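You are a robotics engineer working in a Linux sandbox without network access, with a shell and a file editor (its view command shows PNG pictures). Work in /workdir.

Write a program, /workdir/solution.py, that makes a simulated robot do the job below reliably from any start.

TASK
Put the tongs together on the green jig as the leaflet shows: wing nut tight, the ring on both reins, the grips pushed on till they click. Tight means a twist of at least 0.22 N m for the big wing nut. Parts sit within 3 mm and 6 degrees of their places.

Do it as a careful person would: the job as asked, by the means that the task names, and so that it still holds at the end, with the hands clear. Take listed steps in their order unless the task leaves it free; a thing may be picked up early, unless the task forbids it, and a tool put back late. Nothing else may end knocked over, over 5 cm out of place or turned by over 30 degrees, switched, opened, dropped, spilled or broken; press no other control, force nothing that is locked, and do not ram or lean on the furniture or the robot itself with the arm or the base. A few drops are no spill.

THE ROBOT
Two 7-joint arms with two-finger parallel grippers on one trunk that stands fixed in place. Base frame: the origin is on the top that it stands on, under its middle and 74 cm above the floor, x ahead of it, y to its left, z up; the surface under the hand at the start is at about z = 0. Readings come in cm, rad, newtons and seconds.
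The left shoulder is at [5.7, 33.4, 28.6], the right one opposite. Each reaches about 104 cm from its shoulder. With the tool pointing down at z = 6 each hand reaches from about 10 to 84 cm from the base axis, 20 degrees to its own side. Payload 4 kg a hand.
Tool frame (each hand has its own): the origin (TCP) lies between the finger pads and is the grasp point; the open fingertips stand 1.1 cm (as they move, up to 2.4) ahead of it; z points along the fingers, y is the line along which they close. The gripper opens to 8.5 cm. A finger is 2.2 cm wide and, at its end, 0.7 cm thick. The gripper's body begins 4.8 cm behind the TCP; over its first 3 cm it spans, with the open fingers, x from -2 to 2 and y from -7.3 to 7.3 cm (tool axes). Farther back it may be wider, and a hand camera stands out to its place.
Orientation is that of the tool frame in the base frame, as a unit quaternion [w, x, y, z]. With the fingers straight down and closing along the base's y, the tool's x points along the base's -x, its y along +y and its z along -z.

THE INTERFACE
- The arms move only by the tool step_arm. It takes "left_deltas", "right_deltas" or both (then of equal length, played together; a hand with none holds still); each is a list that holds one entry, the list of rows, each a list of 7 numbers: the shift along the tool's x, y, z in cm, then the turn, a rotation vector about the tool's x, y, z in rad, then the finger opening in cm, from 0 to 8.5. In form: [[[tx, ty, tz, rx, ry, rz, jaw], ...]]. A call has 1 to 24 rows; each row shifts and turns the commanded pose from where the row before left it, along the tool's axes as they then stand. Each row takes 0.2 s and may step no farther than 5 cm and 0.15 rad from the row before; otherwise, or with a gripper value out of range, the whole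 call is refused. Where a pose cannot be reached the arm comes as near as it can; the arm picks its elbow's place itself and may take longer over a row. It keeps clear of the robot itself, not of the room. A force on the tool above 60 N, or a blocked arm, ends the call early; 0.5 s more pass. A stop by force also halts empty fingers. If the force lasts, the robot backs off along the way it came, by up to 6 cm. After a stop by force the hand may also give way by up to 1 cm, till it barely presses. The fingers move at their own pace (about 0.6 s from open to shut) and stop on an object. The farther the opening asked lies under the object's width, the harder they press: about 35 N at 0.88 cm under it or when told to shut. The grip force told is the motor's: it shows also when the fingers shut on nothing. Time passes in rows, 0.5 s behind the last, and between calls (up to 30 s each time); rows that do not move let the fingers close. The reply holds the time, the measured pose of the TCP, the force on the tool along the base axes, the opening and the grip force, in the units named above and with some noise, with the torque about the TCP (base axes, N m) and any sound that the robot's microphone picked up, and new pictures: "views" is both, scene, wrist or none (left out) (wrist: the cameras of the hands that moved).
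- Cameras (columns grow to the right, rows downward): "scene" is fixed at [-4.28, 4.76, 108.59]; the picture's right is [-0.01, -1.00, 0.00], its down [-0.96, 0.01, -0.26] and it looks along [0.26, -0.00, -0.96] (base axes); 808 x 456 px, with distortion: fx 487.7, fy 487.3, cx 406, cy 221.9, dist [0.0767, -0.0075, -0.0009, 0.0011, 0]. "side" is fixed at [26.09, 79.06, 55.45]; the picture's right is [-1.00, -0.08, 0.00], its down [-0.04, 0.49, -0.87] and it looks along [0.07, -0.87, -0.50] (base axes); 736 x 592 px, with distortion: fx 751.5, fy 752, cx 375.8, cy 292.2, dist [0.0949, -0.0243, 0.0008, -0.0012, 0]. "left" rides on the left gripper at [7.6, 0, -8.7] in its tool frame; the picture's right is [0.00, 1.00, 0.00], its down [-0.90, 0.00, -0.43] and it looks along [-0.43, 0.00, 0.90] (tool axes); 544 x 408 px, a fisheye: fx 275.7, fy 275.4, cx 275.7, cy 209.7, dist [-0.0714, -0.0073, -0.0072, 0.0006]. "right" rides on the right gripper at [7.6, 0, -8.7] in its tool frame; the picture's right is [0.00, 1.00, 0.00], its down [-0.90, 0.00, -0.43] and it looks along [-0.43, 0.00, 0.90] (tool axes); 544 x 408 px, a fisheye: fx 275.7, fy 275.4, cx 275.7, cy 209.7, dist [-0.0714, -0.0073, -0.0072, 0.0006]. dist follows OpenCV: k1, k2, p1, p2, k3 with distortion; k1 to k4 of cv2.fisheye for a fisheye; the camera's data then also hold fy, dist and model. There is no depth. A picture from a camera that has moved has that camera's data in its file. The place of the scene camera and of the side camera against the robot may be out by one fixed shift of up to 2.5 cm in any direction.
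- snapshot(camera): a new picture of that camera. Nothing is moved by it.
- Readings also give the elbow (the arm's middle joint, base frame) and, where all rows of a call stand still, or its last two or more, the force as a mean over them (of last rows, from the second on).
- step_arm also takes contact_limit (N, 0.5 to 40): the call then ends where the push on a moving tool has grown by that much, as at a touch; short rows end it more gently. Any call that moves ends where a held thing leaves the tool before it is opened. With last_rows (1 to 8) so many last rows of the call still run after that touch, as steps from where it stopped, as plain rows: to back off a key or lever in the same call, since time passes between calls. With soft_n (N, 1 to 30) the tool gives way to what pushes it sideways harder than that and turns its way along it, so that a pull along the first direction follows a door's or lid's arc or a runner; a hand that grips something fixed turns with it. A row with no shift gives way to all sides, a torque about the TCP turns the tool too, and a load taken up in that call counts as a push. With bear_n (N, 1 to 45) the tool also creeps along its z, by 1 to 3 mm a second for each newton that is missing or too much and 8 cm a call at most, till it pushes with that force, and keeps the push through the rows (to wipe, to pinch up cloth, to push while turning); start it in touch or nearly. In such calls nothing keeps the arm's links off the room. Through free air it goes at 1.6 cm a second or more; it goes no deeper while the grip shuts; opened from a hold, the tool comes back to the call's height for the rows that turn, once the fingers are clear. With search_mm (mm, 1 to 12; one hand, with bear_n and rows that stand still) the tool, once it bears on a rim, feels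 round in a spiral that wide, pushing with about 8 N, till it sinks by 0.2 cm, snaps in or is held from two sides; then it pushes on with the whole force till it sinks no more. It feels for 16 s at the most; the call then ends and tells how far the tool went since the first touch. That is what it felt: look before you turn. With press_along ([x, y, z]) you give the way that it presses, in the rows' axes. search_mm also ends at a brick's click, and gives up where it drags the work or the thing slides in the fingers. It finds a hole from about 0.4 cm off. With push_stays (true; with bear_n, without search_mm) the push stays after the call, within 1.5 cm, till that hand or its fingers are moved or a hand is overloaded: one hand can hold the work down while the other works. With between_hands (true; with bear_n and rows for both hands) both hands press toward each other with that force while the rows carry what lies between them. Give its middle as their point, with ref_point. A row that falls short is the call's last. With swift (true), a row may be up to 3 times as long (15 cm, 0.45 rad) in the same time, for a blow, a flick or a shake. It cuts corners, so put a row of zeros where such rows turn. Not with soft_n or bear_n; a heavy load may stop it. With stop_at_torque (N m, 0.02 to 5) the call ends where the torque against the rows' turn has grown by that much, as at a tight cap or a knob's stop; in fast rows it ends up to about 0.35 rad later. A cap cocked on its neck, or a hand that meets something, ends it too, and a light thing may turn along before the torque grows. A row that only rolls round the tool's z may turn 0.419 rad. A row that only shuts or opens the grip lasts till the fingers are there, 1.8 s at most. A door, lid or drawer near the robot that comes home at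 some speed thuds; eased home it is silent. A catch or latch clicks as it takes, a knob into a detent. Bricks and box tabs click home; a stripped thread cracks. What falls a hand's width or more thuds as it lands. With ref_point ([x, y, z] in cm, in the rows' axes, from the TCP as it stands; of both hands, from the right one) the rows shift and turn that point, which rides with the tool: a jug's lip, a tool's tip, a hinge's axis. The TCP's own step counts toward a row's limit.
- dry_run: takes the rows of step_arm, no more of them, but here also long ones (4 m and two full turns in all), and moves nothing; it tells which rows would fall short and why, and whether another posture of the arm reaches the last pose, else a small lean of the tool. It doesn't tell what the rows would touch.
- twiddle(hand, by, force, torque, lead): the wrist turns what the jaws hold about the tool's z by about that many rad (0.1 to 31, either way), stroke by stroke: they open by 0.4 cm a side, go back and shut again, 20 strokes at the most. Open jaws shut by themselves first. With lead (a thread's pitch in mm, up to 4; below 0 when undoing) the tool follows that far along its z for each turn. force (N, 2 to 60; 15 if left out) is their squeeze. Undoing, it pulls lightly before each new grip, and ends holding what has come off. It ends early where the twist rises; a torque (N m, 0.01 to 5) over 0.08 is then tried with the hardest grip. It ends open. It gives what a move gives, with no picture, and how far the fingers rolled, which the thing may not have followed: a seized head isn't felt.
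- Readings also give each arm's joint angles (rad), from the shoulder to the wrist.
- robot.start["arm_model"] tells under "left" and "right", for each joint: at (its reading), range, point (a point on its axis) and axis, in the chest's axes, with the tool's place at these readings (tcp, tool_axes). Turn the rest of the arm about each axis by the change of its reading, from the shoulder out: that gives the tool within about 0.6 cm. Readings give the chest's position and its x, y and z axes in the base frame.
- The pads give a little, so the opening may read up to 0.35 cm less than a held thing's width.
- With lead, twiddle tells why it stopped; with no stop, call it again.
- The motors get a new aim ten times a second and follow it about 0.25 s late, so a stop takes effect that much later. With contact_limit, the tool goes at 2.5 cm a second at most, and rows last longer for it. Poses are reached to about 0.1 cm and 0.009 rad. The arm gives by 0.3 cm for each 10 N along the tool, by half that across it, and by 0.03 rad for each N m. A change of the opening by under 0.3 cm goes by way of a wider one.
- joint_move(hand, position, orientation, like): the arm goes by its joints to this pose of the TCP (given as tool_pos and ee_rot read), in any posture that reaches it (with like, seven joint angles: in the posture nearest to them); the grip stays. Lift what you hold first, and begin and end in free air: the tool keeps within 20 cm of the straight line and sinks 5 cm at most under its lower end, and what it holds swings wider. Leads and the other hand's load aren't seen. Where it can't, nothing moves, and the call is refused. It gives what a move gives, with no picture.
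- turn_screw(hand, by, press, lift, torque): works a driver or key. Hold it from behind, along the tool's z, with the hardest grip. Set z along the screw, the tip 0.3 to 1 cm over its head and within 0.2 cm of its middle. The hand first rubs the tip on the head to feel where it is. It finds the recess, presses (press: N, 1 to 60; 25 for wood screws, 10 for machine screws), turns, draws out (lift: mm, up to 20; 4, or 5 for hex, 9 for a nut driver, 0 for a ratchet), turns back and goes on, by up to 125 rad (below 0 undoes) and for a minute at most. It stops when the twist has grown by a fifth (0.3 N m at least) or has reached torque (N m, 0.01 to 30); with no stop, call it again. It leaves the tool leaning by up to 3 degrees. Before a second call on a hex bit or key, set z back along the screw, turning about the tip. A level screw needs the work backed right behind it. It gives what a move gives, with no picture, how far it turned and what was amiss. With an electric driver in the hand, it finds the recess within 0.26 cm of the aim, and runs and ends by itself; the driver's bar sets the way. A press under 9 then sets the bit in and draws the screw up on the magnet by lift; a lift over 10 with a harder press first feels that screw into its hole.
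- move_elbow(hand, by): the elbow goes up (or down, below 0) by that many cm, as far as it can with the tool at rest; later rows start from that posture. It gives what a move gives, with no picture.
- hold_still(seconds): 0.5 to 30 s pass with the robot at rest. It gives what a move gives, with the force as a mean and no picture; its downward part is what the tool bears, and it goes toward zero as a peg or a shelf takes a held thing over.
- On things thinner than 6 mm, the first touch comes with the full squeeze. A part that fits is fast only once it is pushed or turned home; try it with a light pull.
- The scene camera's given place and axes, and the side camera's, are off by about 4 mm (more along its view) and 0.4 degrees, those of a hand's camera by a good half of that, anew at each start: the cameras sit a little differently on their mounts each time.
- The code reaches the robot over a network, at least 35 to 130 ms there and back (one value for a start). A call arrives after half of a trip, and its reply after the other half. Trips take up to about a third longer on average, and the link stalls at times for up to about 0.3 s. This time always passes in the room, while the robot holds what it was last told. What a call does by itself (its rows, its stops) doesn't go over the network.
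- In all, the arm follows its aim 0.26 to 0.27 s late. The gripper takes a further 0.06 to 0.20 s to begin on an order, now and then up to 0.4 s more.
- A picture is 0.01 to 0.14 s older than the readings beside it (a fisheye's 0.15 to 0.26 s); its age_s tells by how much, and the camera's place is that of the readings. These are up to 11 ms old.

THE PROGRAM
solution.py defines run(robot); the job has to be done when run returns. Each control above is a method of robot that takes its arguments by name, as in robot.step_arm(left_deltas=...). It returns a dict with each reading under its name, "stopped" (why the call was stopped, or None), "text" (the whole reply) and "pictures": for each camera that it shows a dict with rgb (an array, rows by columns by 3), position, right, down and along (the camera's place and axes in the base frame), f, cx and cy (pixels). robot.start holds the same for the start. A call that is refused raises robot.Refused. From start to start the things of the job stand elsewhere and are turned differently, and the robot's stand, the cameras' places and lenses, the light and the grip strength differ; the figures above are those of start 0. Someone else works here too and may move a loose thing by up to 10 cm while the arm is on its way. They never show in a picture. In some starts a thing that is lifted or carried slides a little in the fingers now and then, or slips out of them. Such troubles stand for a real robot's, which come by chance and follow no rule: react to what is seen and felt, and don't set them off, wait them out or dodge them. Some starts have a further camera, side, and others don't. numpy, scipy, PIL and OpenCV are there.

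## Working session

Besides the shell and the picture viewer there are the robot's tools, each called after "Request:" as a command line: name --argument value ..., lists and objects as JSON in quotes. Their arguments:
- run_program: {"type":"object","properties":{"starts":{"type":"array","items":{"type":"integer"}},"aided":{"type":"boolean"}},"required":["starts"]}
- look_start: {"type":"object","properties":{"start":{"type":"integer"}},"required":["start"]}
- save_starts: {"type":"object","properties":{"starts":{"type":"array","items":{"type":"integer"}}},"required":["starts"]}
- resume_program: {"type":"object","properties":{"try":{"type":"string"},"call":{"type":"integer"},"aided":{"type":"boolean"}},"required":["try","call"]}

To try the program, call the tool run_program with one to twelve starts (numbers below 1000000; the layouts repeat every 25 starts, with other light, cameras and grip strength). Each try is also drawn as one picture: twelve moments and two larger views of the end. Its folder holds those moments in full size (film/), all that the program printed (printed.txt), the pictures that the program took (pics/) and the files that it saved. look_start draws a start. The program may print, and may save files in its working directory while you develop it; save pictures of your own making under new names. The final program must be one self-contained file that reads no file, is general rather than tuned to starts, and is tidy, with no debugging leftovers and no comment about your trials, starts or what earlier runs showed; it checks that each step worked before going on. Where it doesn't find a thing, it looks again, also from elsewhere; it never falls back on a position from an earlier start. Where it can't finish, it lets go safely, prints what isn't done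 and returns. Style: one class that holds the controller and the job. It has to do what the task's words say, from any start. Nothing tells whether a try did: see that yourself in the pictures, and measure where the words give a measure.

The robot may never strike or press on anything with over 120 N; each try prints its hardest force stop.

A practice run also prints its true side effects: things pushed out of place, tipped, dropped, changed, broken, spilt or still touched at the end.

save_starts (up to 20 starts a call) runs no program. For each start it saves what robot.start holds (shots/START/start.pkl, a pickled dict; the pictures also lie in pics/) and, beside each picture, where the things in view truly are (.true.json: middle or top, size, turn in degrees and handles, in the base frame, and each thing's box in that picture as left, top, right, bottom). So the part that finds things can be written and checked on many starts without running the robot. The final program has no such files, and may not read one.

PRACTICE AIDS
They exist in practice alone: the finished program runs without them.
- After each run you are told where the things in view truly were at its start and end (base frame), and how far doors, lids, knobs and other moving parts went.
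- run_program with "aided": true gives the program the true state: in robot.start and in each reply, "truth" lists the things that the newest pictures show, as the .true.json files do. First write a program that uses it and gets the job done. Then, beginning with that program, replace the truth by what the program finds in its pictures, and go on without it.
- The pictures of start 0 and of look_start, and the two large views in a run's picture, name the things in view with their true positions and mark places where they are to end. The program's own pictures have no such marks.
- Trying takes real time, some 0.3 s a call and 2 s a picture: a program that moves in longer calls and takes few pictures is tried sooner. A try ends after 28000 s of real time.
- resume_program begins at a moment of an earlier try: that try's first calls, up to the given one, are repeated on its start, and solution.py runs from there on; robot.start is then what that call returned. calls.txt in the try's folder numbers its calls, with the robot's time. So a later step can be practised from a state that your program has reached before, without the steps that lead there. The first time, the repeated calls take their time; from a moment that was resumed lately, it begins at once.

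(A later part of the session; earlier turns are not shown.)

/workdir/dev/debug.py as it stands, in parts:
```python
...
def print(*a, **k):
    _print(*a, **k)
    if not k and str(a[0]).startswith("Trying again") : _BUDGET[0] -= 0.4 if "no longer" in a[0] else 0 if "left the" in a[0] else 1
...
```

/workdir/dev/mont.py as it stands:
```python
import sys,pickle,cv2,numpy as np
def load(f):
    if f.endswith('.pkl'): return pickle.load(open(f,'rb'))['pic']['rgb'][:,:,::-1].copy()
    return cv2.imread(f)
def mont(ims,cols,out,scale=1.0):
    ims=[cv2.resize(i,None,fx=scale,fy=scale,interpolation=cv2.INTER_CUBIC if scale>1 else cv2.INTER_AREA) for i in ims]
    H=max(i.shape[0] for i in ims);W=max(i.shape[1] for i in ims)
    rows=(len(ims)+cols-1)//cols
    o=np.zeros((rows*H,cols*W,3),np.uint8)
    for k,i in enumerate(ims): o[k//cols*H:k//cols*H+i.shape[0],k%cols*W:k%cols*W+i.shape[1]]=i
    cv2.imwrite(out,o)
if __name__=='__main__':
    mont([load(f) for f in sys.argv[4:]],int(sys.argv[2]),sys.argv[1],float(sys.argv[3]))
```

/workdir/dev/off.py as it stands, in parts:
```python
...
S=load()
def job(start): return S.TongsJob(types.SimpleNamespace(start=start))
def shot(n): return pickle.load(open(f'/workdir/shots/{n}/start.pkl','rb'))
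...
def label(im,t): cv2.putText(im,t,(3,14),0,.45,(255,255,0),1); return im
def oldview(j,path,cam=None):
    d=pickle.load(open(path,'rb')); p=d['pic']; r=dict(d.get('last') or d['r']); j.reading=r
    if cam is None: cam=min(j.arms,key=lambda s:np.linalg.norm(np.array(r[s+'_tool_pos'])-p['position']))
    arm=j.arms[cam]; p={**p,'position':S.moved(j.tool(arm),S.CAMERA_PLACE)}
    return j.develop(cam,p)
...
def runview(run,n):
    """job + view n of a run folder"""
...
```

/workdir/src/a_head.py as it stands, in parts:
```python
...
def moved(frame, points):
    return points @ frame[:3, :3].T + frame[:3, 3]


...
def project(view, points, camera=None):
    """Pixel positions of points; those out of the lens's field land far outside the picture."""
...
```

```bash
cd /workdir; for s in 0 1 2 4 7 9; do echo "== $s"; grep -E "CHANGED|SETBACK|END" runs/040_start$s/log.txt | cut -c1-220; done
```

```text
== 0
  HOLD v18 wing nut [-0.56 0.04 2.74|180.0 -15.0 0.0] CHANGED [-0.00 -0.04 -0.12|0.0 0.0 -0.0] q [0.54 0.64 0.63 0.64 0.61 0.61 0.6  0.62 0.53 0.37 0.59 0.6  0.59] T (array([-0.27,  0.06,  1.58]), 0)
  HOLD v22 bolt [-0.01 0.01 3.74|-178.8 -0.7 -59.6] CHANGED [-0.03 0.04 0.04|1.2 0.7 -0.4] q [ 0.59  0.57  0.57  0.12  0.12 -0.07  0.64  0.64  0.1   0.1  -0.09  0.64  0.36  0.36  0.07  0.06  0.63  0.19  0.1  -0.15 -0.15]
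  HOLD v27 lower half [4.63 0.39 1.51|179.9 0.0 164.2] CHANGED [0.02 0.07 0.02|-0.1 -0.0 -0.2] q [0.47 0.6  0.6  0.6  0.36 0.61 0.6  0.41 0.4  0.6  0.39 0.39 0.4  0.61 0.57 0.51 0.41] T (array([-3.32,  1.95,  1.49]), 90)
  HOLD v37 upper half [4.57 -0.26 1.56|-180.0 0.0 -164.0] CHANGED [-0.01 0.05 0.03|0.0 0.0 -0.0] q [0.56 0.56 0.57 0.57 0.57 0.55 0.55 0.55 0.51 0.54 0.54 0.34 0.34 0.56 0.54 0.52 0.47 0.12] T (array([-3.41, -1.99,  1.63
  HOLD v48 wing nut [-0.02 0.04 2.58|180.0 0.0 180.0] CHANGED [-0.00 0.04 -0.04|0.0 0.0 -0.0] q [0.67 0.7 ] T (array([-0.1 , -0.01,  1.47]), 1)
  HOLD v49 wing nut [-0.02 0.06 2.52|180.0 0.0 180.0] CHANGED [-0.00 0.03 0.06|0.0 0.0 0.0] q [0.56 0.57 0.57 0.3  0.55 0.55 0.27 0.54 0.54 0.1  0.55 0.53 0.24] T (array([-0.04,  0.04,  1.46]), 0)
  HOLD v53 ring [-0.07 0.01 1.72|180.0 -0.2 179.9] CHANGED [0.12 0.01 -0.15|-0.0 0.2 0.1] q [ 0.66  0.63  0.63  0.63  0.62  0.62  0.44  0.62  0.48 -0.08  0.62  0.66  0.67] T (array([ 0.09, -0.05,  1.56]), 0)
END t 890 real 1257 cpu 156
== 1
SETBACK RuntimeError('the wing nut is no longer where it was')
  HOLD v21 bolt [-0.01 -0.00 3.86|-180.0 1.1 180.0] CHANGED [0.04 -0.00 -0.06|0.0 -1.1 0.0] q [0.66 0.65 0.65 0.27 0.08 0.08 0.7 ] T (array([ 0.01, -0.04,  1.7 ]), 0)
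  HOLD v36 upper half [4.64 -0.36 1.57|-179.9 0.1 -164.0] CHANGED [0.01 -0.04 -0.06|0.1 -0.1 0.0] q [0.5  0.55 0.55 0.55 0.55 0.56 0.54 0.53 0.54 0.55 0.54 0.5  0.29 0.55 0.5  0.44 0.37 0.01] T (array([-3.4 , -1.95,  1.4
  HOLD v41 steel washer [-0.22 -0.00 1.92|180.0 2.6 179.9] CHANGED [0.02 -0.00 0.18|-0.0 -2.6 0.1] q [0.57 0.65 0.65 0.65 0.65 0.64 0.63 0.65 0.38] T (array([-0.25, -0.  ,  1.87]), 1)
  HOLD v50 ring [0.04 -0.00 1.20|180.0 0.0 0.0] CHANGED [0.00 0.00 -0.12|0.0 0.0 -0.0] q [ 0.44  0.54  0.54  0.2   0.02  0.54  0.54  0.2  -0.18  0.54  0.41  0.08  0.05  0.2   0.54  0.13 -0.12] T (array([0.18, 0.01, 1.08]
SETBACK RuntimeError('the ring has left the fingers')
  HOLD v55 ring [-0.02 0.00 1.21|180.0 0.4 179.7] CHANGED [0.06 0.00 -0.12|-0.0 -0.4 0.3] q [ 0.57  0.56  0.56  0.56 -0.    0.55  0.55  0.08 -0.01  0.55  0.03  0.01 -0.01  0.21  0.57  0.34 -0.02] T (array([0.06, 0.02, 1.
SETBACK RuntimeError('the ring does not sit in its place')
END t 1033 real 1312 cpu 150
== 2
  HOLD v17 bolt [0.03 0.01 3.82|178.9 1.8 149.7] CHANGED [0.07 -0.03 0.02|-1.1 -1.8 0.3] q [ 0.49  0.44  0.45  0.16  0.04 -0.03  0.58  0.58  0.16  0.17  0.12  0.6   0.36  0.36  0.12  0.11  0.58  0.19  0.19 -0.   -0.04] T
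  HOLD v22 lower half [4.55 0.34 1.46|-179.9 -0.2 164.0] CHANGED [-0.05 0.04 -0.03|0.1 0.2 0.0] q [0.59 0.61 0.61 0.61 0.61 0.61 0.6  0.6  0.44 0.61 0.63 0.49 0.45 0.61 0.56 0.48 0.38] T (array([-3.53,  1.99,  1.4 ]), 90
END t 796 real 1094 cpu 122
== 4
  HOLD v17 wing nut [-0.05 0.03 2.62|-180.0 0.0 -180.0] CHANGED [-0.00 0.03 -0.07|-0.0 0.0 -0.0] q [0.68 0.71] T (array([-0.08,  0.  ,  1.49]), 0)
  HOLD v21 bolt [0.57 0.01 3.81|173.5 10.3 -31.9] CHANGED [-0.10 0.04 -0.03|1.3 2.5 1.3] q [ 0.53  0.48  0.2   0.2  -0.   -0.01  0.53  0.19  0.18  0.   -0.03  0.53  0.39  0.11  0.06 -0.15  0.53 -0.01  0.17 -0.07 -0.06] T
  HOLD v27 lower half [4.72 0.37 1.45|-179.7 -0.9 164.3] CHANGED [0.01 0.05 0.10|0.3 0.9 -0.3] q [0.56 0.58 0.58 0.58 0.36 0.58 0.58 0.42 0.43 0.57 0.45 0.43 0.41 0.58 0.57 0.54] T (array([-3.36,  1.98,  1.57]), 90)
  HOLD v52 ring [-0.14 -0.00 1.06|-180.0 0.0 180.0] CHANGED [0.06 -0.00 -0.03|0.0 -0.0 0.0] q [ 0.58  0.54  0.54  0.05  0.05  0.52  0.47  0.09 -0.    0.47 -0.01  0.05  0.02  0.51  0.58  0.22 -0.22] T (array([-0.13, -0.02
  HOLD v61 second grip [0.48 0.05 1.56|180.0 30.0 0.0] CHANGED [-0.00 -0.05 -0.05|-0.0 0.0 -0.0] q [0.57 0.69] T (array([ 0.41, -0.04,  1.52]), 90)
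END t 889 real 1258 cpu 144
== 7
SETBACK RuntimeError('the bolt has left the fingers')
  HOLD v35 lower half [9.33 2.24 2.58|179.8 0.6 179.5] CHANGED [0.11 -0.08 -0.52|-0.2 -0.6 0.5] q [0.44 0.44 0.44 0.44 0.44 0.45 0.43 0.42 0.39 0.39 0.46] T (array([1.29, 1.7 , 2.17]), 86)
  HOLD v56 wing nut [0.07 0.02 2.83|179.9 -1.4 -179.2] CHANGED [-0.09 0.02 -0.31|-0.1 1.4 -0.8] q [0.34 0.31 0.4  0.24 0.3  0.4  0.21 0.11 0.4  0.14 0.29 0.26 0.35] T (array([-0.11,  0.01,  1.81]), 0)
  HOLD v59 ring [-0.01 0.00 1.17|-180.0 0.4 -0.0] CHANGED [-0.00 -0.00 -0.07|0.0 -0.4 0.0] q [ 0.56  0.58  0.57  0.2   0.03  0.58  0.58  0.2  -0.15  0.58 -0.04 -0.01 -0.03  0.29  0.58  0.2  -0.05] T (array([-0.01, -0.01,
  HOLD v69 second grip [-1.24 0.01 2.25|180.0 15.0 0.0] CHANGED [-0.00 -0.01 -0.25|0.0 0.0 -0.0] q [0.38 0.71] T (array([-1.27, -0.04,  2.22]), 89)
SETBACK RuntimeError('the second grip has left the fingers')
END t 1109 real 1480 cpu 225
== 9
  HOLD v17 bolt [0.00 0.02 3.94|178.9 0.1 90.5] CHANGED [0.02 -0.05 -0.13|-1.1 -0.1 -0.5] q [0.62 0.62 0.62 0.26 0.07 0.07 0.66 0.67 0.22 0.21 0.06 0.67 0.35 0.33 0.19 0.09 0.43 0.24 0.24 0.23 0.03] T (array([0.05, 0.02,
  HOLD v22 lower half [4.56 0.36 1.44|180.0 0.0 164.0] CHANGED [0.01 0.05 0.03|0.0 0.0 -0.0] q [0.55 0.61 0.61 0.61 0.61 0.6  0.6  0.6  0.44 0.59 0.56 0.41 0.4  0.6  0.58 0.53 0.47] T (array([-3.5 ,  1.94,  1.43]), 90)
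  HOLD v42 wing nut [-0.04 0.06 2.53|180.0 0.0 180.0] CHANGED [0.00 0.06 -0.05|-0.0 0.0 0.0] q [ 0.45  0.58  0.58  0.2   0.56  0.56  0.1   0.55  0.54 -0.05  0.57  0.57  0.1 ] T (array([-0.04,  0.01,  1.34]), 1)
  HOLD v51 first grip [0.04 0.04 1.53|180.0 0.0 0.0] CHANGED [0.00 -0.04 0.05|0.0 0.0 0.0] q [0.68 0.74] T (array([-0.03, -0.05,  1.57]), 90)
END t 796 real 1107 cpu 136
```

```bash
cd /workdir; ls runs/003_start0 runs/003_start0/pics | head -60; ls runs/004_start1 | head -30; ls /tmp/*.png 2>/dev/null | head -30
```

```text
runs/003_start0:
bolt0.pkl
calls.txt
film
film.png
grip0.pkl
jig0.pkl
jig1.pkl
jig2.pkl
leaf0.pkl
leaf1.pkl
leaf10.pkl
leaf11.pkl
leaf2.pkl
leaf3.pkl
leaf4.pkl
leaf5.pkl
leaf6.pkl
leaf7.pkl
leaf8.pkl
leaf9.pkl
peg0.pkl
pics
printed.txt
rest0.pkl
rest1.pkl
rest2.pkl
solution.py

runs/003_start0/pics:
000_left.json
000_left.png
000_right.json
000_right.png
000_scene.json
000_scene.png
000_side.json
000_side.png
003_right.json
003_right.png
006_right.json
006_right.png
008_right.json
008_right.png
010_right.json
010_right.png
013_right.json
013_right.png
015_right.json
015_right.png
017_right.json
017_right.png
019_right.json
019_right.png
022_right.json
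022_right.png
024_right.json
024_right.png
026_right.json
026_right.png
b0.pkl
b1.pkl
b2.pkl
calls.txt
film
film.png
g0.pkl
g1.pkl
g2.pkl
j0.pkl
j1.pkl
j10.pkl
j11.pkl
j12.pkl
j13.pkl
j14.pkl
j2.pkl
j3.pkl
j4.pkl
j5.pkl
j6.pkl
j7.pkl
j8.pkl
j9.pkl
lj0.pkl
lj1.pkl
lj2.pkl
lj3.pkl
n0.pkl
n1.pkl
/tmp/a.png
/tmp/b.png
/tmp/m1.png
/tmp/m2.png
/tmp/o.png
/tmp/side0.png
/tmp/side13.png
/tmp/side3.png
/tmp/side5.png
```

```bash
cd /workdir; export PYTHONPATH=dev:$PYTHONPATH; python3 - <<'EOF'
import pickle,cv2,numpy as np
from mont import mont
ims=[]
for i in range(12):
    d=pickle.load(open(f'runs/003_start0/leaf{i}.pkl','rb'))
    if i==0: print(type(d), d.keys() if hasattr(d,'keys') else '')
    p=d.get('pic',d)
    im=p['rgb'][:,:,::-1].copy(); cv2.putText(im,str(i),(5,20),0,.7,(255,255,0),2); ims.append(im)
rows=[np.hstack(ims[k*3:k*3+3]) for k in range(4)]
cv2.imwrite('pics/m.png',np.vstack(rows))
EOF
```

```text
<class 'dict'> dict_keys(['pic', 'r', 'last'])
```

View /workdir/pics/m.png

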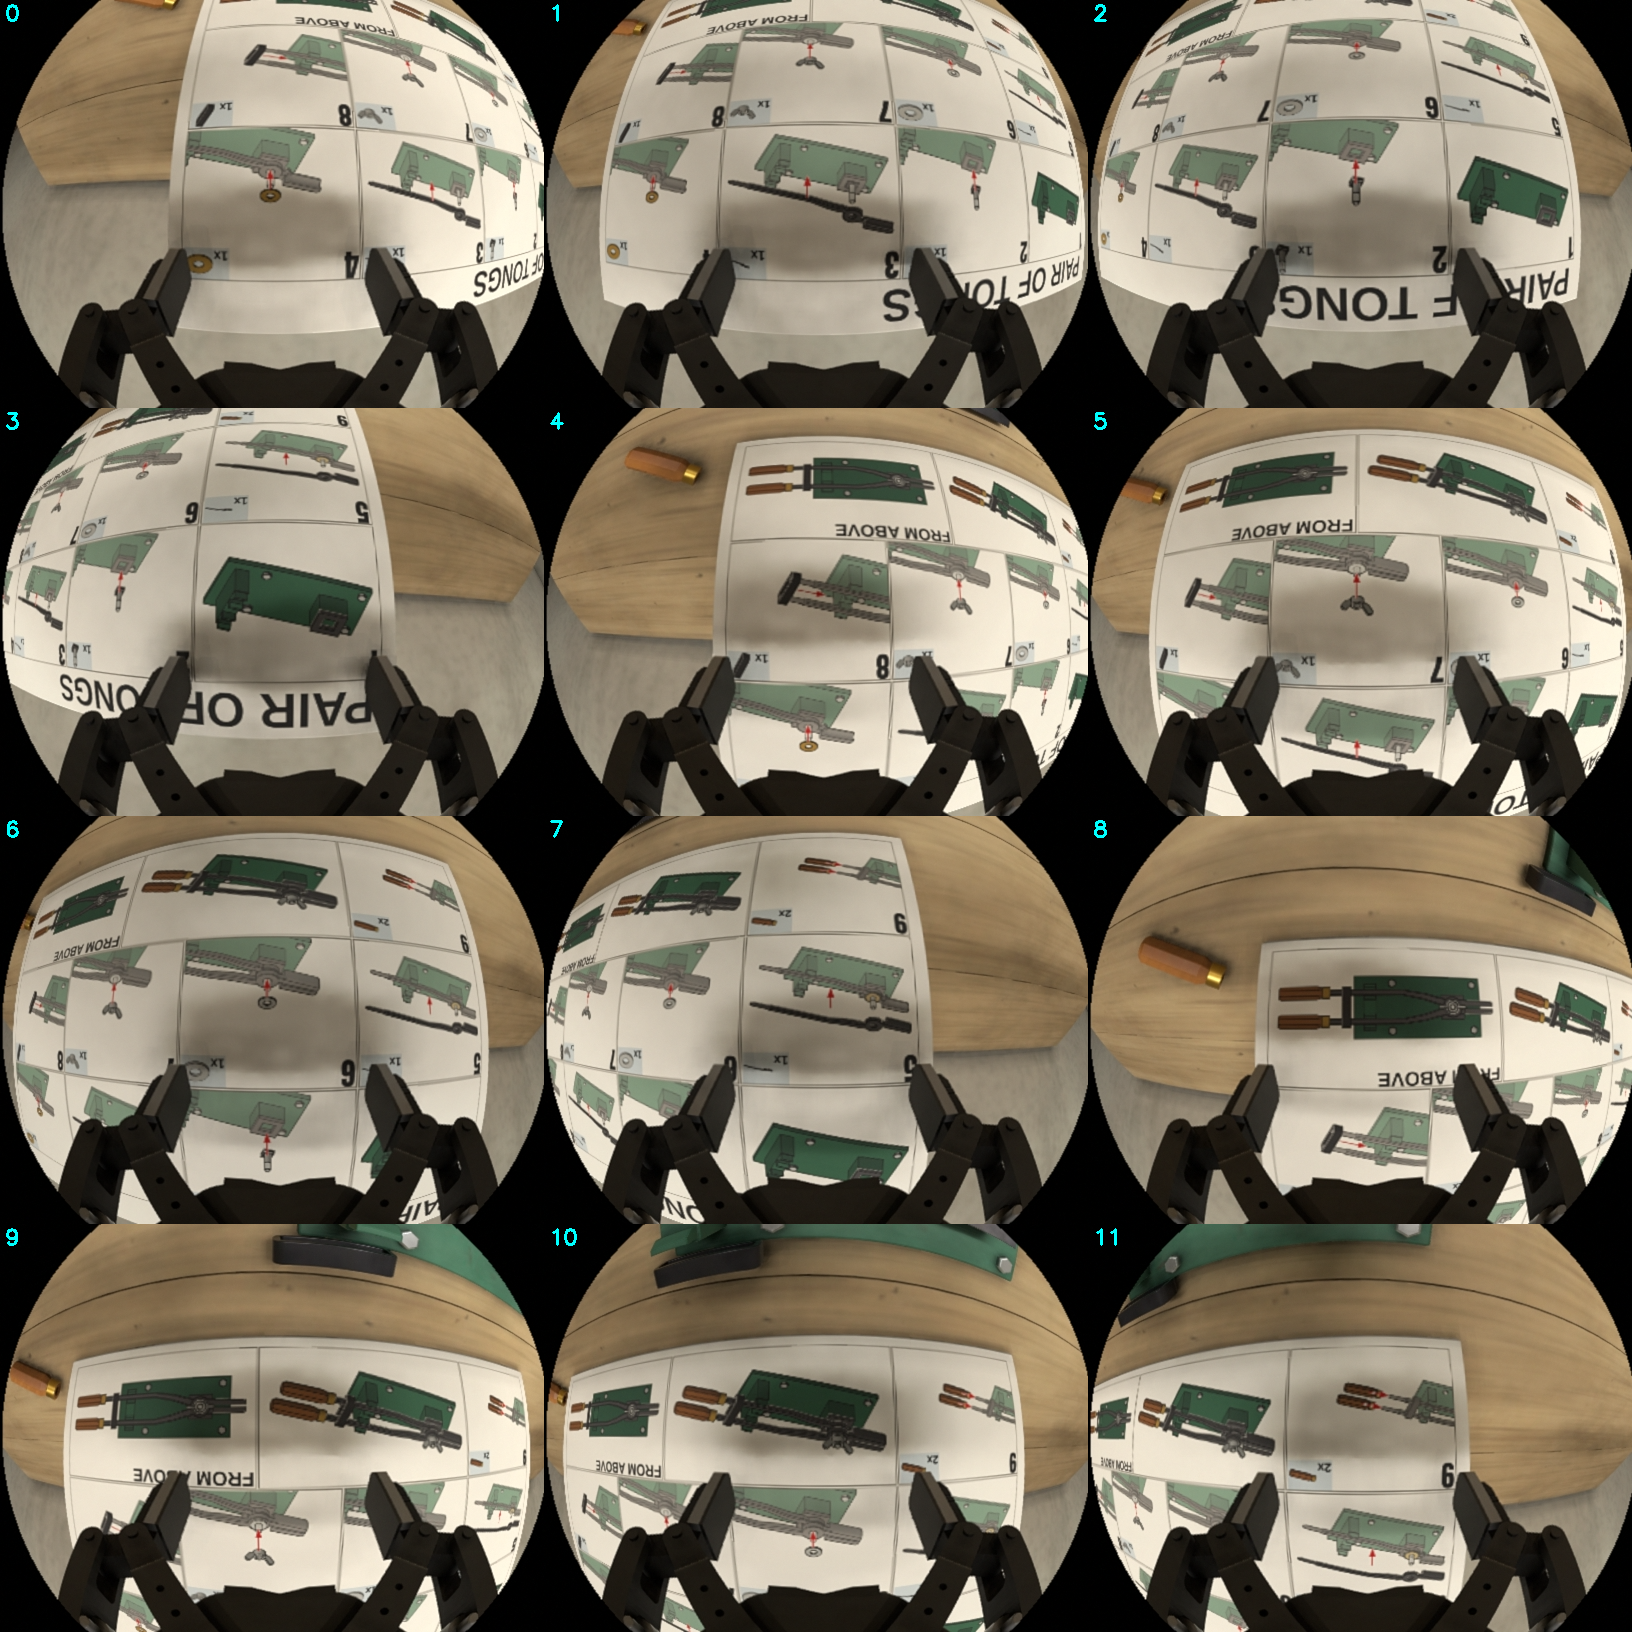

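```bash
cd /workdir; export PYTHONPATH=dev:$PYTHONPATH; ls runs/004_start1/*.pkl | xargs -n1 basename | tr '\n' ' '; python3 - <<'EOF'
from off import *
import glob
ims=[]
for run in ['040_start0','040_start1','040_start2','039_start3','040_start4','039_start5','039_start6','040_start7','039_start8','040_start9','037_start12']:
    n=max(int(f[-7:-4]) for f in glob.glob(f'runs/{run}/v*.pkl') if int(f[-7:-4])<14 and pickle.load(open(f,'rb'))['cam']=='scene')
    j,v=runview(run,n)
    T=pickle.load(open(f'runs/{run}/v016.pkl','rb'))['state']['places']['leaflet']
    u,w=np.meshgrid(np.linspace(-21,21,420),np.linspace(30,0,300))
    P=np.stack([u,-9.65+w*0.5,w*0.866],-1)
    px=S.project(v,S.moved(T,P))
    im=cv2.remap(v.rgb,px.astype(np.float32),None,cv2.INTER_CUBIC)[:,:,::-1].clip(0,255).astype(np.uint8).copy()
    ims.append(label(im,run))
ims.append(ims[0]*0)
cv2.imwrite('pics/m.png',np.vstack([np.hstack(ims[k*3:k*3+3]) for k in range(4)]))
EOF
```

```text
b0.pkl b1.pkl b2.pkl g0.pkl g1.pkl g2.pkl j0.pkl j1.pkl j10.pkl j11.pkl j12.pkl j13.pkl j14.pkl j2.pkl j3.pkl j4.pkl j5.pkl j6.pkl j7.pkl j8.pkl j9.pkl lj0.pkl lj1.pkl lj2.pkl lj3.pkl n0.pkl n1.pkl n2.pkl n3.pkl n4.pkl p0.pkl p1.pkl p2.pkl r0.pkl r1.pkl r2.pkl t0.pkl t1.pkl t2.pkl t3.pkl t4.pkl t5.pkl t6.pkl t7.pkl t8.pkl t9.pkl 
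```

View /workdir/pics/m.png

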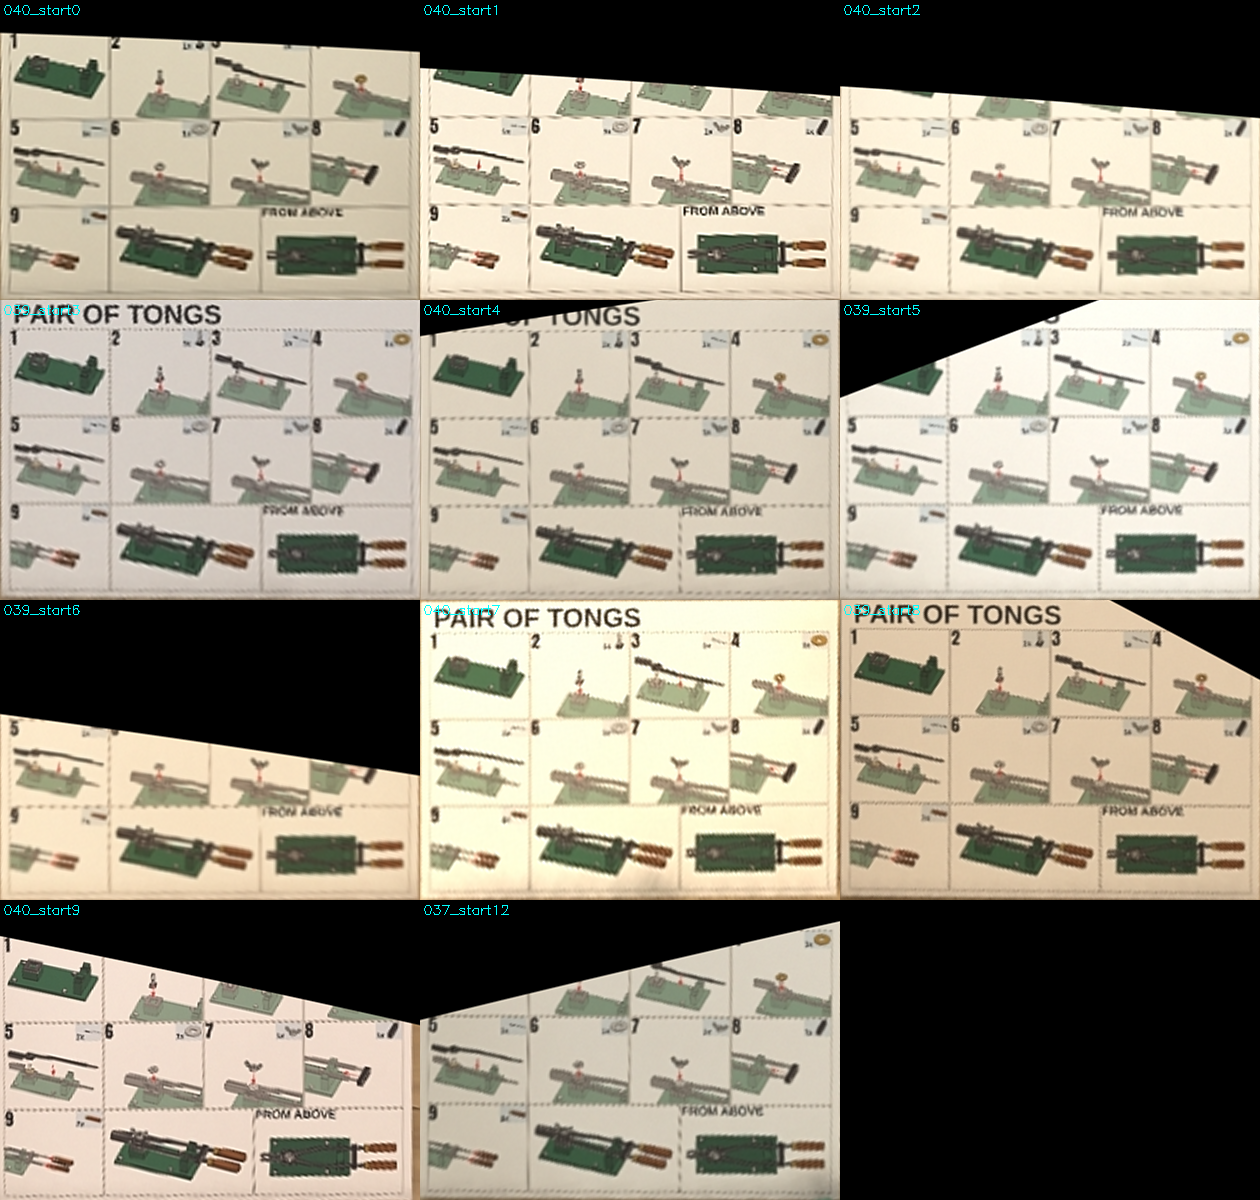

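```bash
cd /workdir; export PYTHONPATH=dev:$PYTHONPATH; python3 - <<'EOF'
from off import *
T=pickle.load(open('runs/040_start0/v016.pkl','rb'))['state']['places']['leaflet']
j=job(shot(0)); ims=[]
for i in (8,4,9):
    v=oldview(j,f'runs/003_start0/leaf{i}.pkl','right')
    u,w=np.meshgrid(np.linspace(4.5,21,1650),np.linspace(7.5,1.5,600))
    P=np.stack([u,-9.65+w*0.5,w*0.866],-1)
    px=S.project(v,S.moved(T,P))
    im=cv2.remap(v.rgb,px.astype(np.float32),None,cv2.INTER_LANCZOS4)[:,:,::-1].clip(0,255)
    im=(255*(im/255)**0.6).astype(np.uint8).copy()
    for x in range(0,1650,50): cv2.line(im,(x,0),(x,8 if x%100 else 16),(255,0,0)); 
    for x in range(0,1650,100): cv2.putText(im,str(x),(x-12,30),0,.4,(255,0,0))
    ims.append(im); np.save(f'/tmp/leaf{i}.npy',im)
cv2.imwrite('pics/m.png',np.vstack(ims[:2]))
EOF
```

```text
(no output)
```

View /workdir/pics/m.png

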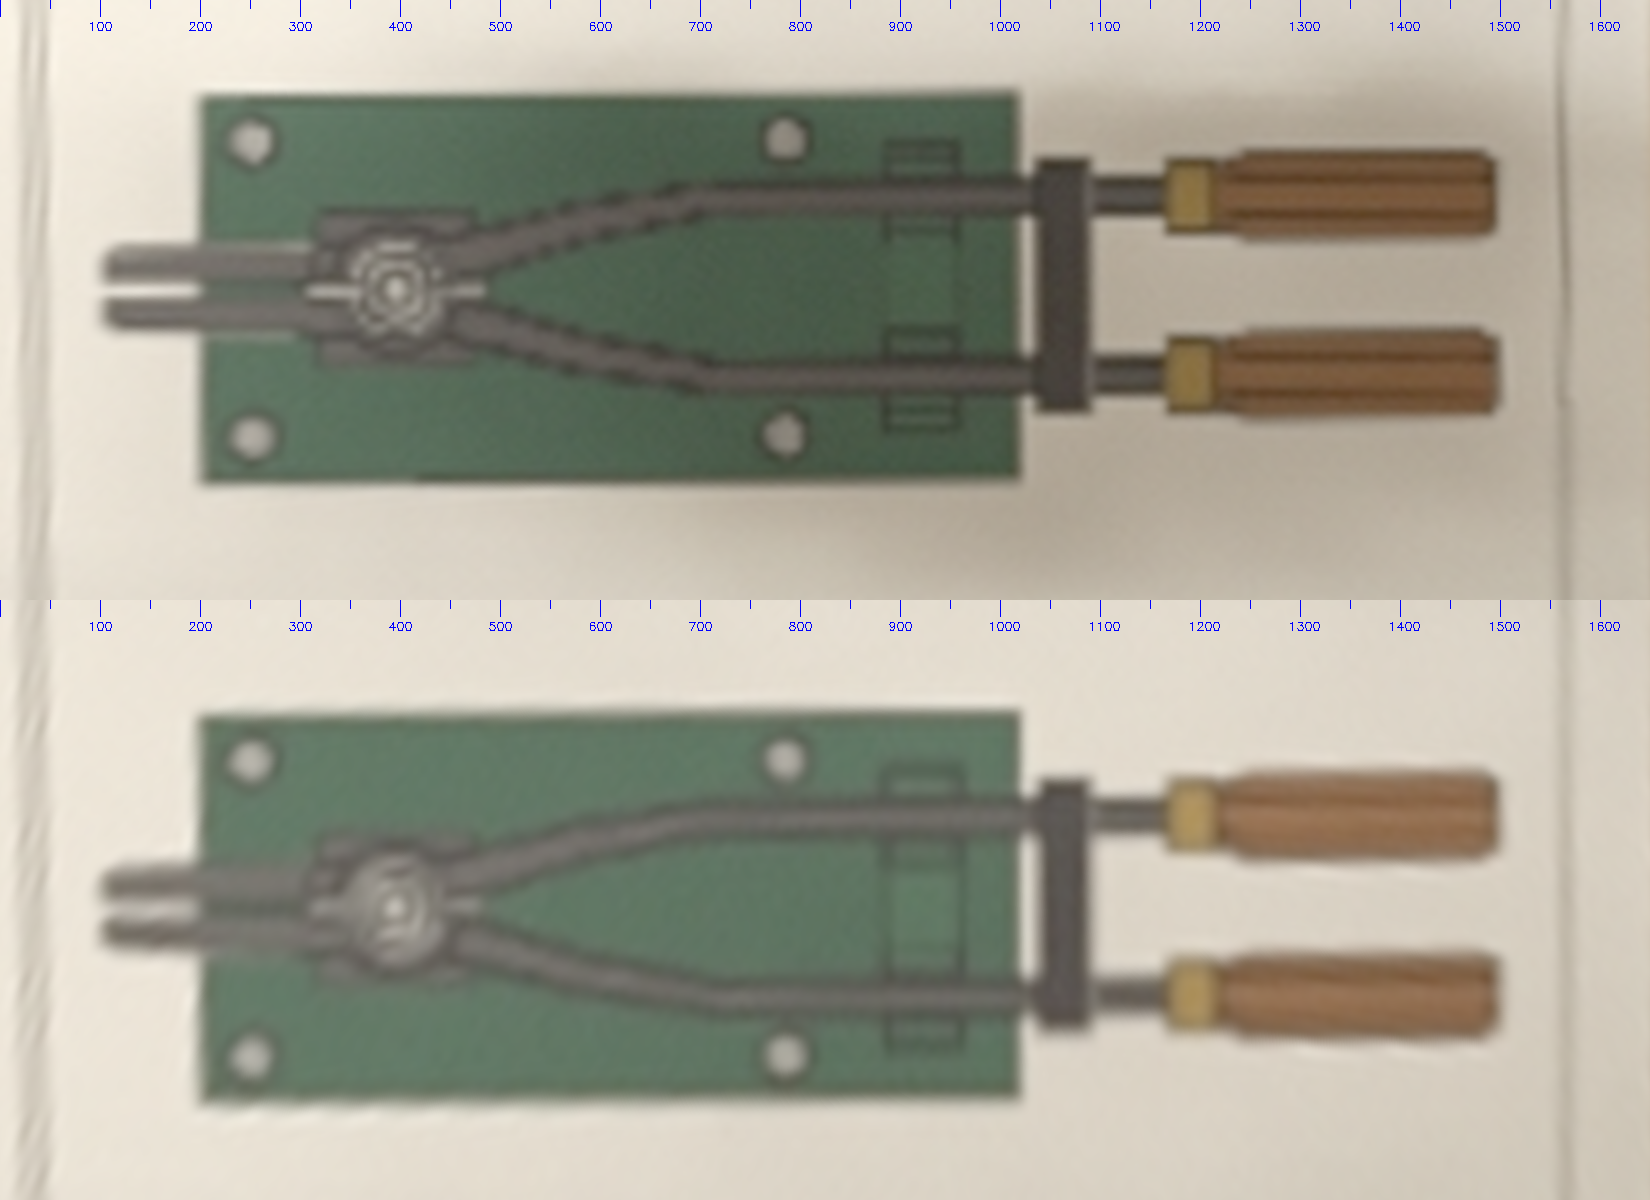

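```bash
cd /workdir; awk '/STEP mount ring/{f=1} /STEP mount first/{f=0} f' runs/040_start1/log.txt | cut -c1-200 | grep -v -E "leaflet|^  spot" | sed -e 's/ Tz [-0-9.]*//' | tail -n +12 | head -90
```

```text
  fit v49 ring [-10.28 9.65 0.97|0.0 0.0 90.7] d [0.22 -0.00 0.00|0.0 0.0 0.0] q0.69 s0.78 c0.50 seen0.83 T[-10.28   9.7    1.  ] y-89 t0
  fit v49 ring [-10.28 9.65 0.97|0.0 0.0 90.7] d [-0.18 -0.00 0.00|0.0 0.0 0.0] q0.70 s0.78 c0.50 seen0.83 T[-10.28   9.7    1.  ] y-89 t0
   #239 r step1  [-10.13 9.61 4.42|-0.0 -0.1 -89.2] e [-0.05 -0.15  0.04] F [ 0.4 -0.5  0. ] w 8.09 g0  
   #240 r step7 cont=5 [-10.30 9.66 2.07|0.1 -0.1 -89.2] e [0.   0.02 0.03] F [-0.9 -0.2 -0.1] w 8.09 g0  
   #241 r step2  [-10.37 9.61 2.05|0.1 -0.1 -89.2] e [-0.05  0.09  0.01] F [ 1.1 -1.   0.6] w 6.6 g44  
   #242 r step4  [-10.39 9.59 3.68|0.1 -0.1 -89.2] e [-0.07  0.11  0.14] F [ 0.8  0.6 -0.7] w 6.6 g43 held [-10.38 9.63 2.60|-0.1 0.1 90.8] 
   #243 r step6  [-10.37 9.60 12.41|0.1 -0.2 -89.2] e [-0.06  0.09  0.03] F [-0.3  0.2 -1.4] w 6.6 g44 held [-10.36 9.64 11.33|-0.1 0.2 90.8] 
   #244 r step2  [-10.39 9.62 12.38|0.1 -0.1 -89.2] e [-0.04  0.11 -0.  ] F [-0.1  1.1 -0.2] w 6.6 g43 held [-10.38 9.66 11.30|-0.1 0.1 90.8] 
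  HOLD v50 ring [0.04 -0.00 1.20|180.0 0.0 0.0] CHANGED [0.00 0.00 -0.12|0.0 0.0 -0.0] q [ 0.44  0.54  0.54  0.2   0.02  0.54  0.54  0.2  -0.18  0.54  0.41  0.08  0.05  0.2   0.54  0.13 -0.12] T (arra
   #245 r join  [25.74 0.04 12.39|0.0 0.0 -0.3] e [0.04 0.01 0.01] F [ 0.5  0.3 -0.7] w 6.6 g44 held [25.69 0.04 11.19|0.0 0.0 179.7] 
   #247 r step2  [25.70 -0.06 7.09|0.0 0.2 0.2] e [ 0.   -0.01 -0.01] F [0.2 0.6 0.3] w 7.3 g0  
   #247 r step13 cont=6 [25.70 -0.06 7.09|0.0 0.2 0.2] e [-0.06  0.05  0.84] F [0.2 0.6 0.3] w 7.3 g0  
SETBACK RuntimeError('the ring has left the fingers')
   #248 r step4  [25.67 -0.07 12.46|0.1 0.1 0.2] e [-0.01  0.02  0.07] F [-0.4  0.1 -0.1] w 7.3 g0  
STEP mount ring call 248 t 734 real 954 cpu 116
   #249 r join  [25.69 -0.06 15.45|0.0 0.0 -180.0] e [ 0.   -0.05 -0.  ] F [0.6 0.  0.4] w 7.3 g0  
   #250 r step2  [25.69 -0.06 15.45|0.0 0.0 -180.0] e [ 0.   -0.05 -0.  ] F [ 0.2  0.5 -0.8] w 8.51 g0  
  fit v51 ring [25.11 -0.83 5.47|0.3 -0.0 177.9] d [0.53 0.77 0.01|0.3 0.2 -2.3] q0.04 s0.06 c-0.01 seen0.83 T[33.33 -5.5   1.  ] y6 t0
   #251 r join  [33.19 -5.57 12.38|0.1 0.0 -90.2] e [-0.02  0.07 -0.  ] F [ 0.1  0.4 -0.3] w 8.51 g0  
   #252 r step2  [33.31 -5.57 12.39|0.1 0.0 -90.2] e [-0.02 -0.05  0.01] F [-0.2  0.3  0.5] w 8.51 g0  
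  fit v52 ring [33.27 -5.63 0.83|-0.3 -1.9 -173.5] d [-0.01 0.08 -0.08|0.1 -0.7 0.0] q0.83 s0.96 c0.53 seen0.89 T[33.33 -5.5   1.  ] y6 t0
  fit v51 ring [33.26 -5.58 0.91|-1.6 -1.6 -173.5] d [0.00 -0.05 0.07|-0.9 0.1 -0.0] q0.80 s0.96 c0.43 seen0.89 T[33.33 -5.5   1.  ] y6 t0
  fit v51 ring [33.28 -5.54 0.95|0.0 -0.0 -173.5] d [-0.02 -0.03 0.00|0.0 0.0 0.1] q0.79 s0.95 c0.42 seen0.87 T[33.33 -5.5   1.  ] y6 t0
  fit v52 first grip [46.57 -12.09 1.10|0.0 0.0 13.2] d [0.14 -0.06 0.00|0.0 0.0 1.1] q0.89 s0.90 c0.86 seen0.38 T[ 46.63 -12.09   1.1 ] y12 t90 T[37.23  0.1   1.1 ] y-13 t90
  fit v52 second grip [37.19 0.11 1.10|0.0 0.0 -13.1] d [0.06 0.02 0.00|0.0 0.0 1.1] q0.85 s0.82 c0.92 seen0.94 T[ 46.63 -12.09   1.1 ] y12 t90 T[37.23  0.1   1.1 ] y-13 t90
 PICK ring right cost 1.1 open 8.1 out [ 0. -0.]  grasp [0.00 0.00 1.07|-0.0 0.0 -0.0] goal [17.10 0.00 5.05|0.0 0.0 180.0]
   #253 r join  [33.28 -5.54 12.42|-0.2 -0.2 -173.5] e [0.01 0.01 0.04] F [ 0.1  0.8 -0.7] w 8.51 g0  
   #254 r step17 cont=6 [33.30 -5.55 4.35|-0.2 -0.2 -173.5] e [-0.   -0.01 -0.01] F [ 0.  -0.6 -0.5] w 8.18 g0  
   #255 r step2  [33.32 -5.54 4.39|-0.2 -0.2 -173.5] e [ 0.01 -0.03  0.03] F [ 0.3 -0.7  0.2] w 8.18 g0  
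  fit v53 ring [33.30 -5.51 0.95|0.0 -0.0 -173.8] d [-0.02 -0.03 0.00|-0.0 -0.0 -0.2] q0.62 s0.70 c0.44 seen0.83 T[33.33 -5.5   1.  ] y6 t0
  fit v53 ring [33.30 -5.51 0.95|0.0 -0.0 -173.8] d [-0.22 -0.03 0.00|-0.0 -0.0 -0.2] q0.62 s0.70 c0.44 seen0.83 T[33.33 -5.5   1.  ] y6 t0
  fit v53 ring [33.30 -5.51 0.95|0.0 -0.0 -173.7] d [0.18 -0.03 -0.00|-0.0 -0.0 -0.2] q0.62 s0.70 c0.44 seen0.83 T[33.33 -5.5   1.  ] y6 t0
   #256 r step1  [33.32 -5.54 4.38|-0.2 -0.2 -173.5] e [-0.02 -0.02  0.02] F [0.  0.1 0.4] w 8.18 g0  
   #257 r step7 cont=5 [33.24 -5.33 2.04|-0.2 -0.2 -173.5] e [0.19 0.06 0.02] F [ 1.  -0.4  0.2] w 8.18 g0  
   #258 r step2  [33.24 -5.32 2.04|-0.2 -0.2 -174.0] e [0.2  0.06 0.02] F [ 0.6 -0.5  0.1] w 6.61 g44  
   #259 r step4  [33.31 -5.52 3.58|-0.3 -0.1 -174.0] e [-0.   -0.01  0.06] F [-0.3 -0.2  0.6] w 6.61 g44 held [33.34 -5.51 2.49|-0.3 -0.1 -174.0] 
   #260 r step6  [33.44 -5.46 12.48|0.1 -0.1 -174.0] e [ 0.06 -0.14  0.1 ] F [ 0.4 -0.2 -0.5] w 6.61 g44 held [33.47 -5.45 11.39|0.1 -0.1 -174.0] 
   #261 r step2  [33.42 -5.45 12.45|0.1 -0.1 -173.8] e [ 0.07 -0.12  0.07] F [-0.2  0.1 -0.6] w 6.61 g44 held [33.45 -5.44 11.36|0.1 -0.1 -173.8] 
  HOLD v54 ring [0.04 -0.00 1.09|180.0 0.0 180.0] SAME q [ 0.54  0.51  0.51  0.28  0.01  0.5   0.51  0.11 -0.07  0.51  0.3   0.   -0.01  0.2   0.53  0.34  0.2 ] T (array([ 0.12, -0.04,  1.05]), 0)
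   #262 r join  [25.68 -0.01 12.37|-0.2 0.2 -179.7] e [-0.01 -0.01 -0.01] F [ 0.   0.4 -1.3] w 6.61 g44 held [25.72 -0.00 11.28|-0.2 0.2 -179.7] 
   #263 r step13 cont=6 [25.67 -0.22 6.08|-0.1 0.2 -179.7] e [-0.22 -0.   -0.06] F [ 0.6 -0.1 -0.5] w 6.61 g43 held [25.71 -0.22 4.99|-0.1 0.2 -179.7] 
   #264 r step2  [25.67 -0.18 6.11|-0.2 0.2 -179.7] e [-0.18 -0.   -0.03] F [-0.5  0.4 -0.8] w 6.61 g44 held [25.71 -0.17 5.02|-0.2 0.2 -179.7] 
  HOLD v55 ring [-0.02 0.00 1.21|180.0 0.4 179.7] CHANGED [0.06 0.00 -0.12|-0.0 -0.4 0.3] q [ 0.57  0.56  0.56  0.56 -0.    0.55  0.55  0.08 -0.01  0.55  0.03  0.01 -0.01  0.21  0.57  0.34 -0.02] T (a
   #265 r step1  [25.69 -0.07 6.28|-0.1 0.4 179.7] e [-0.07  0.02  0.02] F [-0.4 -1.  -1.3] w 6.61 g44 held [25.67 -0.07 5.07|-0.1 -0.0 180.0] 
   #266 r step22 cont=8 [21.41 0.03 6.24|-0.0 0.6 179.8] e [ 0.03  0.   -0.02] F [ 0.   0.1 -1. ] w 6.61 g44 held [21.40 0.03 5.03|-0.0 0.2 -179.9] 
   #267 r step22 cont=8 [17.17 0.06 6.20|-0.1 0.6 179.8] e [ 0.06 -0.06 -0.06] F [ 0.  -0.6 -1.3] w 6.61 g44 held [17.16 0.06 4.99|-0.1 0.1 -179.9] 
   #268 r step1 cont=8 [17.18 -0.07 6.26|-0.1 0.6 179.8] e [-0.04 -0.09 -0.03] F [-0.3 -0.9 -1.7] w 6.61 g44 held [17.17 -0.07 5.05|-0.1 0.1 -179.9] 
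   #269 r step1 cont=8 [17.19 0.04 6.23|-0.1 0.6 179.8] e [ 0.   -0.11 -0.03] F [-0.1  0.  -0.8] w 6.61 g44 held [17.18 0.04 5.02|-0.1 0.1 -179.9] 
   #270 r step1 cont=8 [17.10 -0.07 6.27|-0.0 0.6 179.8] e [-0.05 -0.02 -0.  ] F [-0.3  0.  -2.6] w 6.61 g44 held [17.09 -0.07 5.06|-0.0 0.2 -179.9] 
   #271 r step1 cont=8 [17.11 0.07 6.25|-0.1 0.6 179.8] e [ 0.03  0.01 -0.  ] F [-0.2 -0.5 -1. ] w 6.61 g44 held [17.10 0.07 5.04|-0.1 0.1 -179.9] 
   #272 r step2  [17.20 0.05 6.25|-0.1 0.6 179.8] e [ 0.01 -0.08 -0.  ] F [-0.2 -0.5  0.1] w 7.3 g0  
   #273 r step5  [17.12 -0.02 12.50|-0.1 0.6 179.8] e [-0.06  0.    0.11] F [0.1 0.6 0. ] w 7.3 g0  
   #274 r step2  [17.14 -0.01 12.41|-0.1 0.6 179.8] e [-0.05 -0.02  0.02] F [-0.5 -0.1 -0.3] w 8.53 g0  
  fit v56 ring [17.35 0.08 5.04|-0.0 -2.2 179.5] d [-0.25 -0.08 -0.01|-0.0 -2.2 -0.5] q0.57 s0.66 c0.36 seen0.76 T[17.33  0.    4.9 ] y0 t0
   #275 r join  [17.11 0.01 15.05|0.1 -0.1 89.7] e [ 0.01 -0.01  0.  ] F [-0.2 -0.1  0.3] w 8.53 g0  
   #276 r step2  [17.10 0.01 15.05|0.1 -0.1 89.7] e [0.01 0.   0.  ] F [-0.8  0.3 -0.9] w 8.53 g0  
  fit v57 ring [17.27 0.14 4.85|2.0 0.5 -180.0] d [-0.17 -0.14 -0.20|2.0 0.5 0.0] q0.76 s0.83 c0.57 seen0.86 T[17.33  0.    4.9 ] y0 t0
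   #277 r join  [17.12 0.04 15.10|0.1 -0.1 -89.8] e [ 0.04 -0.02  0.05] F [-0.1  1.2 -0.5] w 8.53 g0  
   #278 r step2  [17.12 0.03 15.09|0.1 -0.1 -89.8] e [ 0.03 -0.02  0.04] F [0.1 0.1 0.4] w 8.53 g0  
  fit v58 ring [17.25 0.03 4.94|-1.1 0.4 179.9] d [-0.15 -0.03 -0.11|-1.1 0.4 -0.1] q0.75 s0.90 c0.40 seen0.87 T[17.33  0.    4.9 ] y0 t0
   #279 r join  [17.11 0.04 15.07|0.0 -0.2 0.0] e [ 0.04 -0.01  0.02] F [ 1.5 -0.1  0.5] w 8.53 g0  
   #280 r step2  [17.10 0.03 15.07|0.0 -0.2 0.0] e [0.03 0.   0.02] F [ 0.1  0.3 -0.4] w 8.53 g0  
  fit v59 ring [17.25 0.06 4.85|0.2 1.4 180.0] d [-0.15 -0.06 -0.20|0.2 1.4 -0.0] q0.74 s0.72 c0.79 seen0.74 T[17.33  0.    4.9 ] y0 t0
SETBACK RuntimeError('the ring does not sit in its place')
STEP mount ring call 280 t 845 real 1089 cpu 135
   #281 r join  [17.08 0.00 15.05|0.2 -0.1 90.1] e [0.   0.02 0.  ] F [-0.1  0.5 -0.1] w 8.53 g0  
   #282 r step2  [17.08 0.00 15.05|0.2 -0.1 90.1] e [0.   0.02 0.  ] F [-0.2  0.4 -0.7] w 8.53 g0  
  fit v60 ring [17.27 0.11 4.85|1.8 -0.1 179.9] d [-0.17 -0.11 -0.20|1.8 -0.1 -0.1] q0.74 s0.82 c0.56 seen0.86 T[17.33  0.    4.9 ] y0 t0
   #283 r join  [17.13 0.00 15.06|-0.2 0.1 -179.8] e [ 0.   -0.03  0.01] F [-0.3  0.1 -1.1] w 8.53 g0  
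   #284 r step2  [17.13 0.00 15.06|-0.2 0.0 -179.8] e [ 0.   -0.03  0.01] F [ 0.2 -1.1 -0.1] w 8.53 g0  
  fit v61 ring [17.28 0.08 4.96|-0.1 -2.4 179.9] d [-0.18 -0.08 -0.09|-0.1 -2.4 -0.1] q0.63 s0.74 c0.35 seen0.76 T[17.33  0.    4.9 ] y0 t0
   #285 r join  [17.07 0.01 15.05|0.1 0.0 -90.2] e [0.01 0.03 0.  ] F [ 1.4 -1.  -0.1] w 8.53 g0  
   #286 r step2  [17.06 0.01 15.06|0.1 0.0 -90.2] e [0.01 0.04 0.01] F [-0.1 -0.8 -0.2] w 8.53 g0  
  fit v62 ring [17.25 0.00 4.91|-0.8 0.3 -180.0] d [-0.15 -0.00 -0.14|-0.8 0.3 0.0] q0.75 s0.89 c0.40 seen0.87 T[17.33  0.    4.9 ] y0 t0
   #287 r join  [17.12 0.03 15.04|0.2 -0.1 0.0] e [ 0.03 -0.02 -0.01] F [ 0.2 -0.3  0.4] w 8.53 g0  
   #288 r step2  [17.11 0.02 15.03|0.2 -0.1 0.0] e [ 0.02 -0.01 -0.02] F [0.6 0.5 1.2] w 8.53 g0  
  fit v63 ring [17.24 0.03 4.88|0.1 1.6 180.0] d [-0.14 -0.03 -0.17|0.1 1.6 -0.0] q0.70 s0.67 c0.77 seen0.74 T[17.33  0.    4.9 ] y0 t0
STEP mount ring call 328 t 989 real 1266 cpu 147
   #329 r join  [17.12 -0.04 15.08|0.1 -0.1 89.8] e [-0.04 -0.02  0.03] F [-0.5  0.3 -0.1] w 8.45 g0  
   #330 r step2  [17.12 -0.04 15.08|0.1 -0.1 89.8] e [-0.04 -0.02  0.03] F [ 0.3 -0.1 -0.2] w 8.45 g0  
  fit v74 ring [17.29 0.02 4.88|1.4 0.1 179.6] d [-0.19 -0.02 -0.17|1.4 0.1 -0.4] q0.76 s0.85 c0.55 seen0.85 T[17.23  0.    4.9 ] y0 t0
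   #331 r join  [17.12 0.01 14.98|-0.2 0.0 -179.8] e [ 0.01 -0.02 -0.07] F [0.3 0.  0. ] w 8.45 g0  
   #332 r step2  [17.13 0.01 14.98|-0.2 0.0 -179.8] e [ 0.01 -0.03 -0.07] F [ 0.1  0.4 -0.2] w 8.45 g0  
  fit v75 ring [17.30 0.03 4.98|-0.0 -2.2 179.3] d [-0.20 -0.03 -0.07|-0.0 -2.2 -0.7] q0.62 s0.72 c0.39 seen0.76 T[17.23  0.    4.9 ] y0 t0
   #333 r join  [17.09 -0.03 15.07|0.1 -0.0 -89.9] e [-0.03  0.01  0.02] F [-0.5  0.2  0.3] w 8.45 g0  
   #334 r step2  [17.08 -0.03 15.05|0.1 -0.1 -89.9] e [-0.03  0.02  0.  ] F [ 0.1 -0.9  0.1] w 8.45 g0  
  fit v76 ring [17.24 -0.02 4.93|-0.8 0.2 179.8] d [-0.14 0.02 -0.12|-0.8 0.2 -0.2] q0.73 s0.88 c0.39 seen0.86 T[17.23  0.    4.9 ] y0 t0
   #335 r join  [42.05 -4.46 29.96|-0.0 -0.1 -89.9] e [ 0.04 -0.02 -0.04] F [ 0.2 -0.3  0.1] w 8.45 g0  
END t 1033 real 1312 cpu 150
JIG [39.50 -0.97 0.00|0.0 0.0 -90.0]
```

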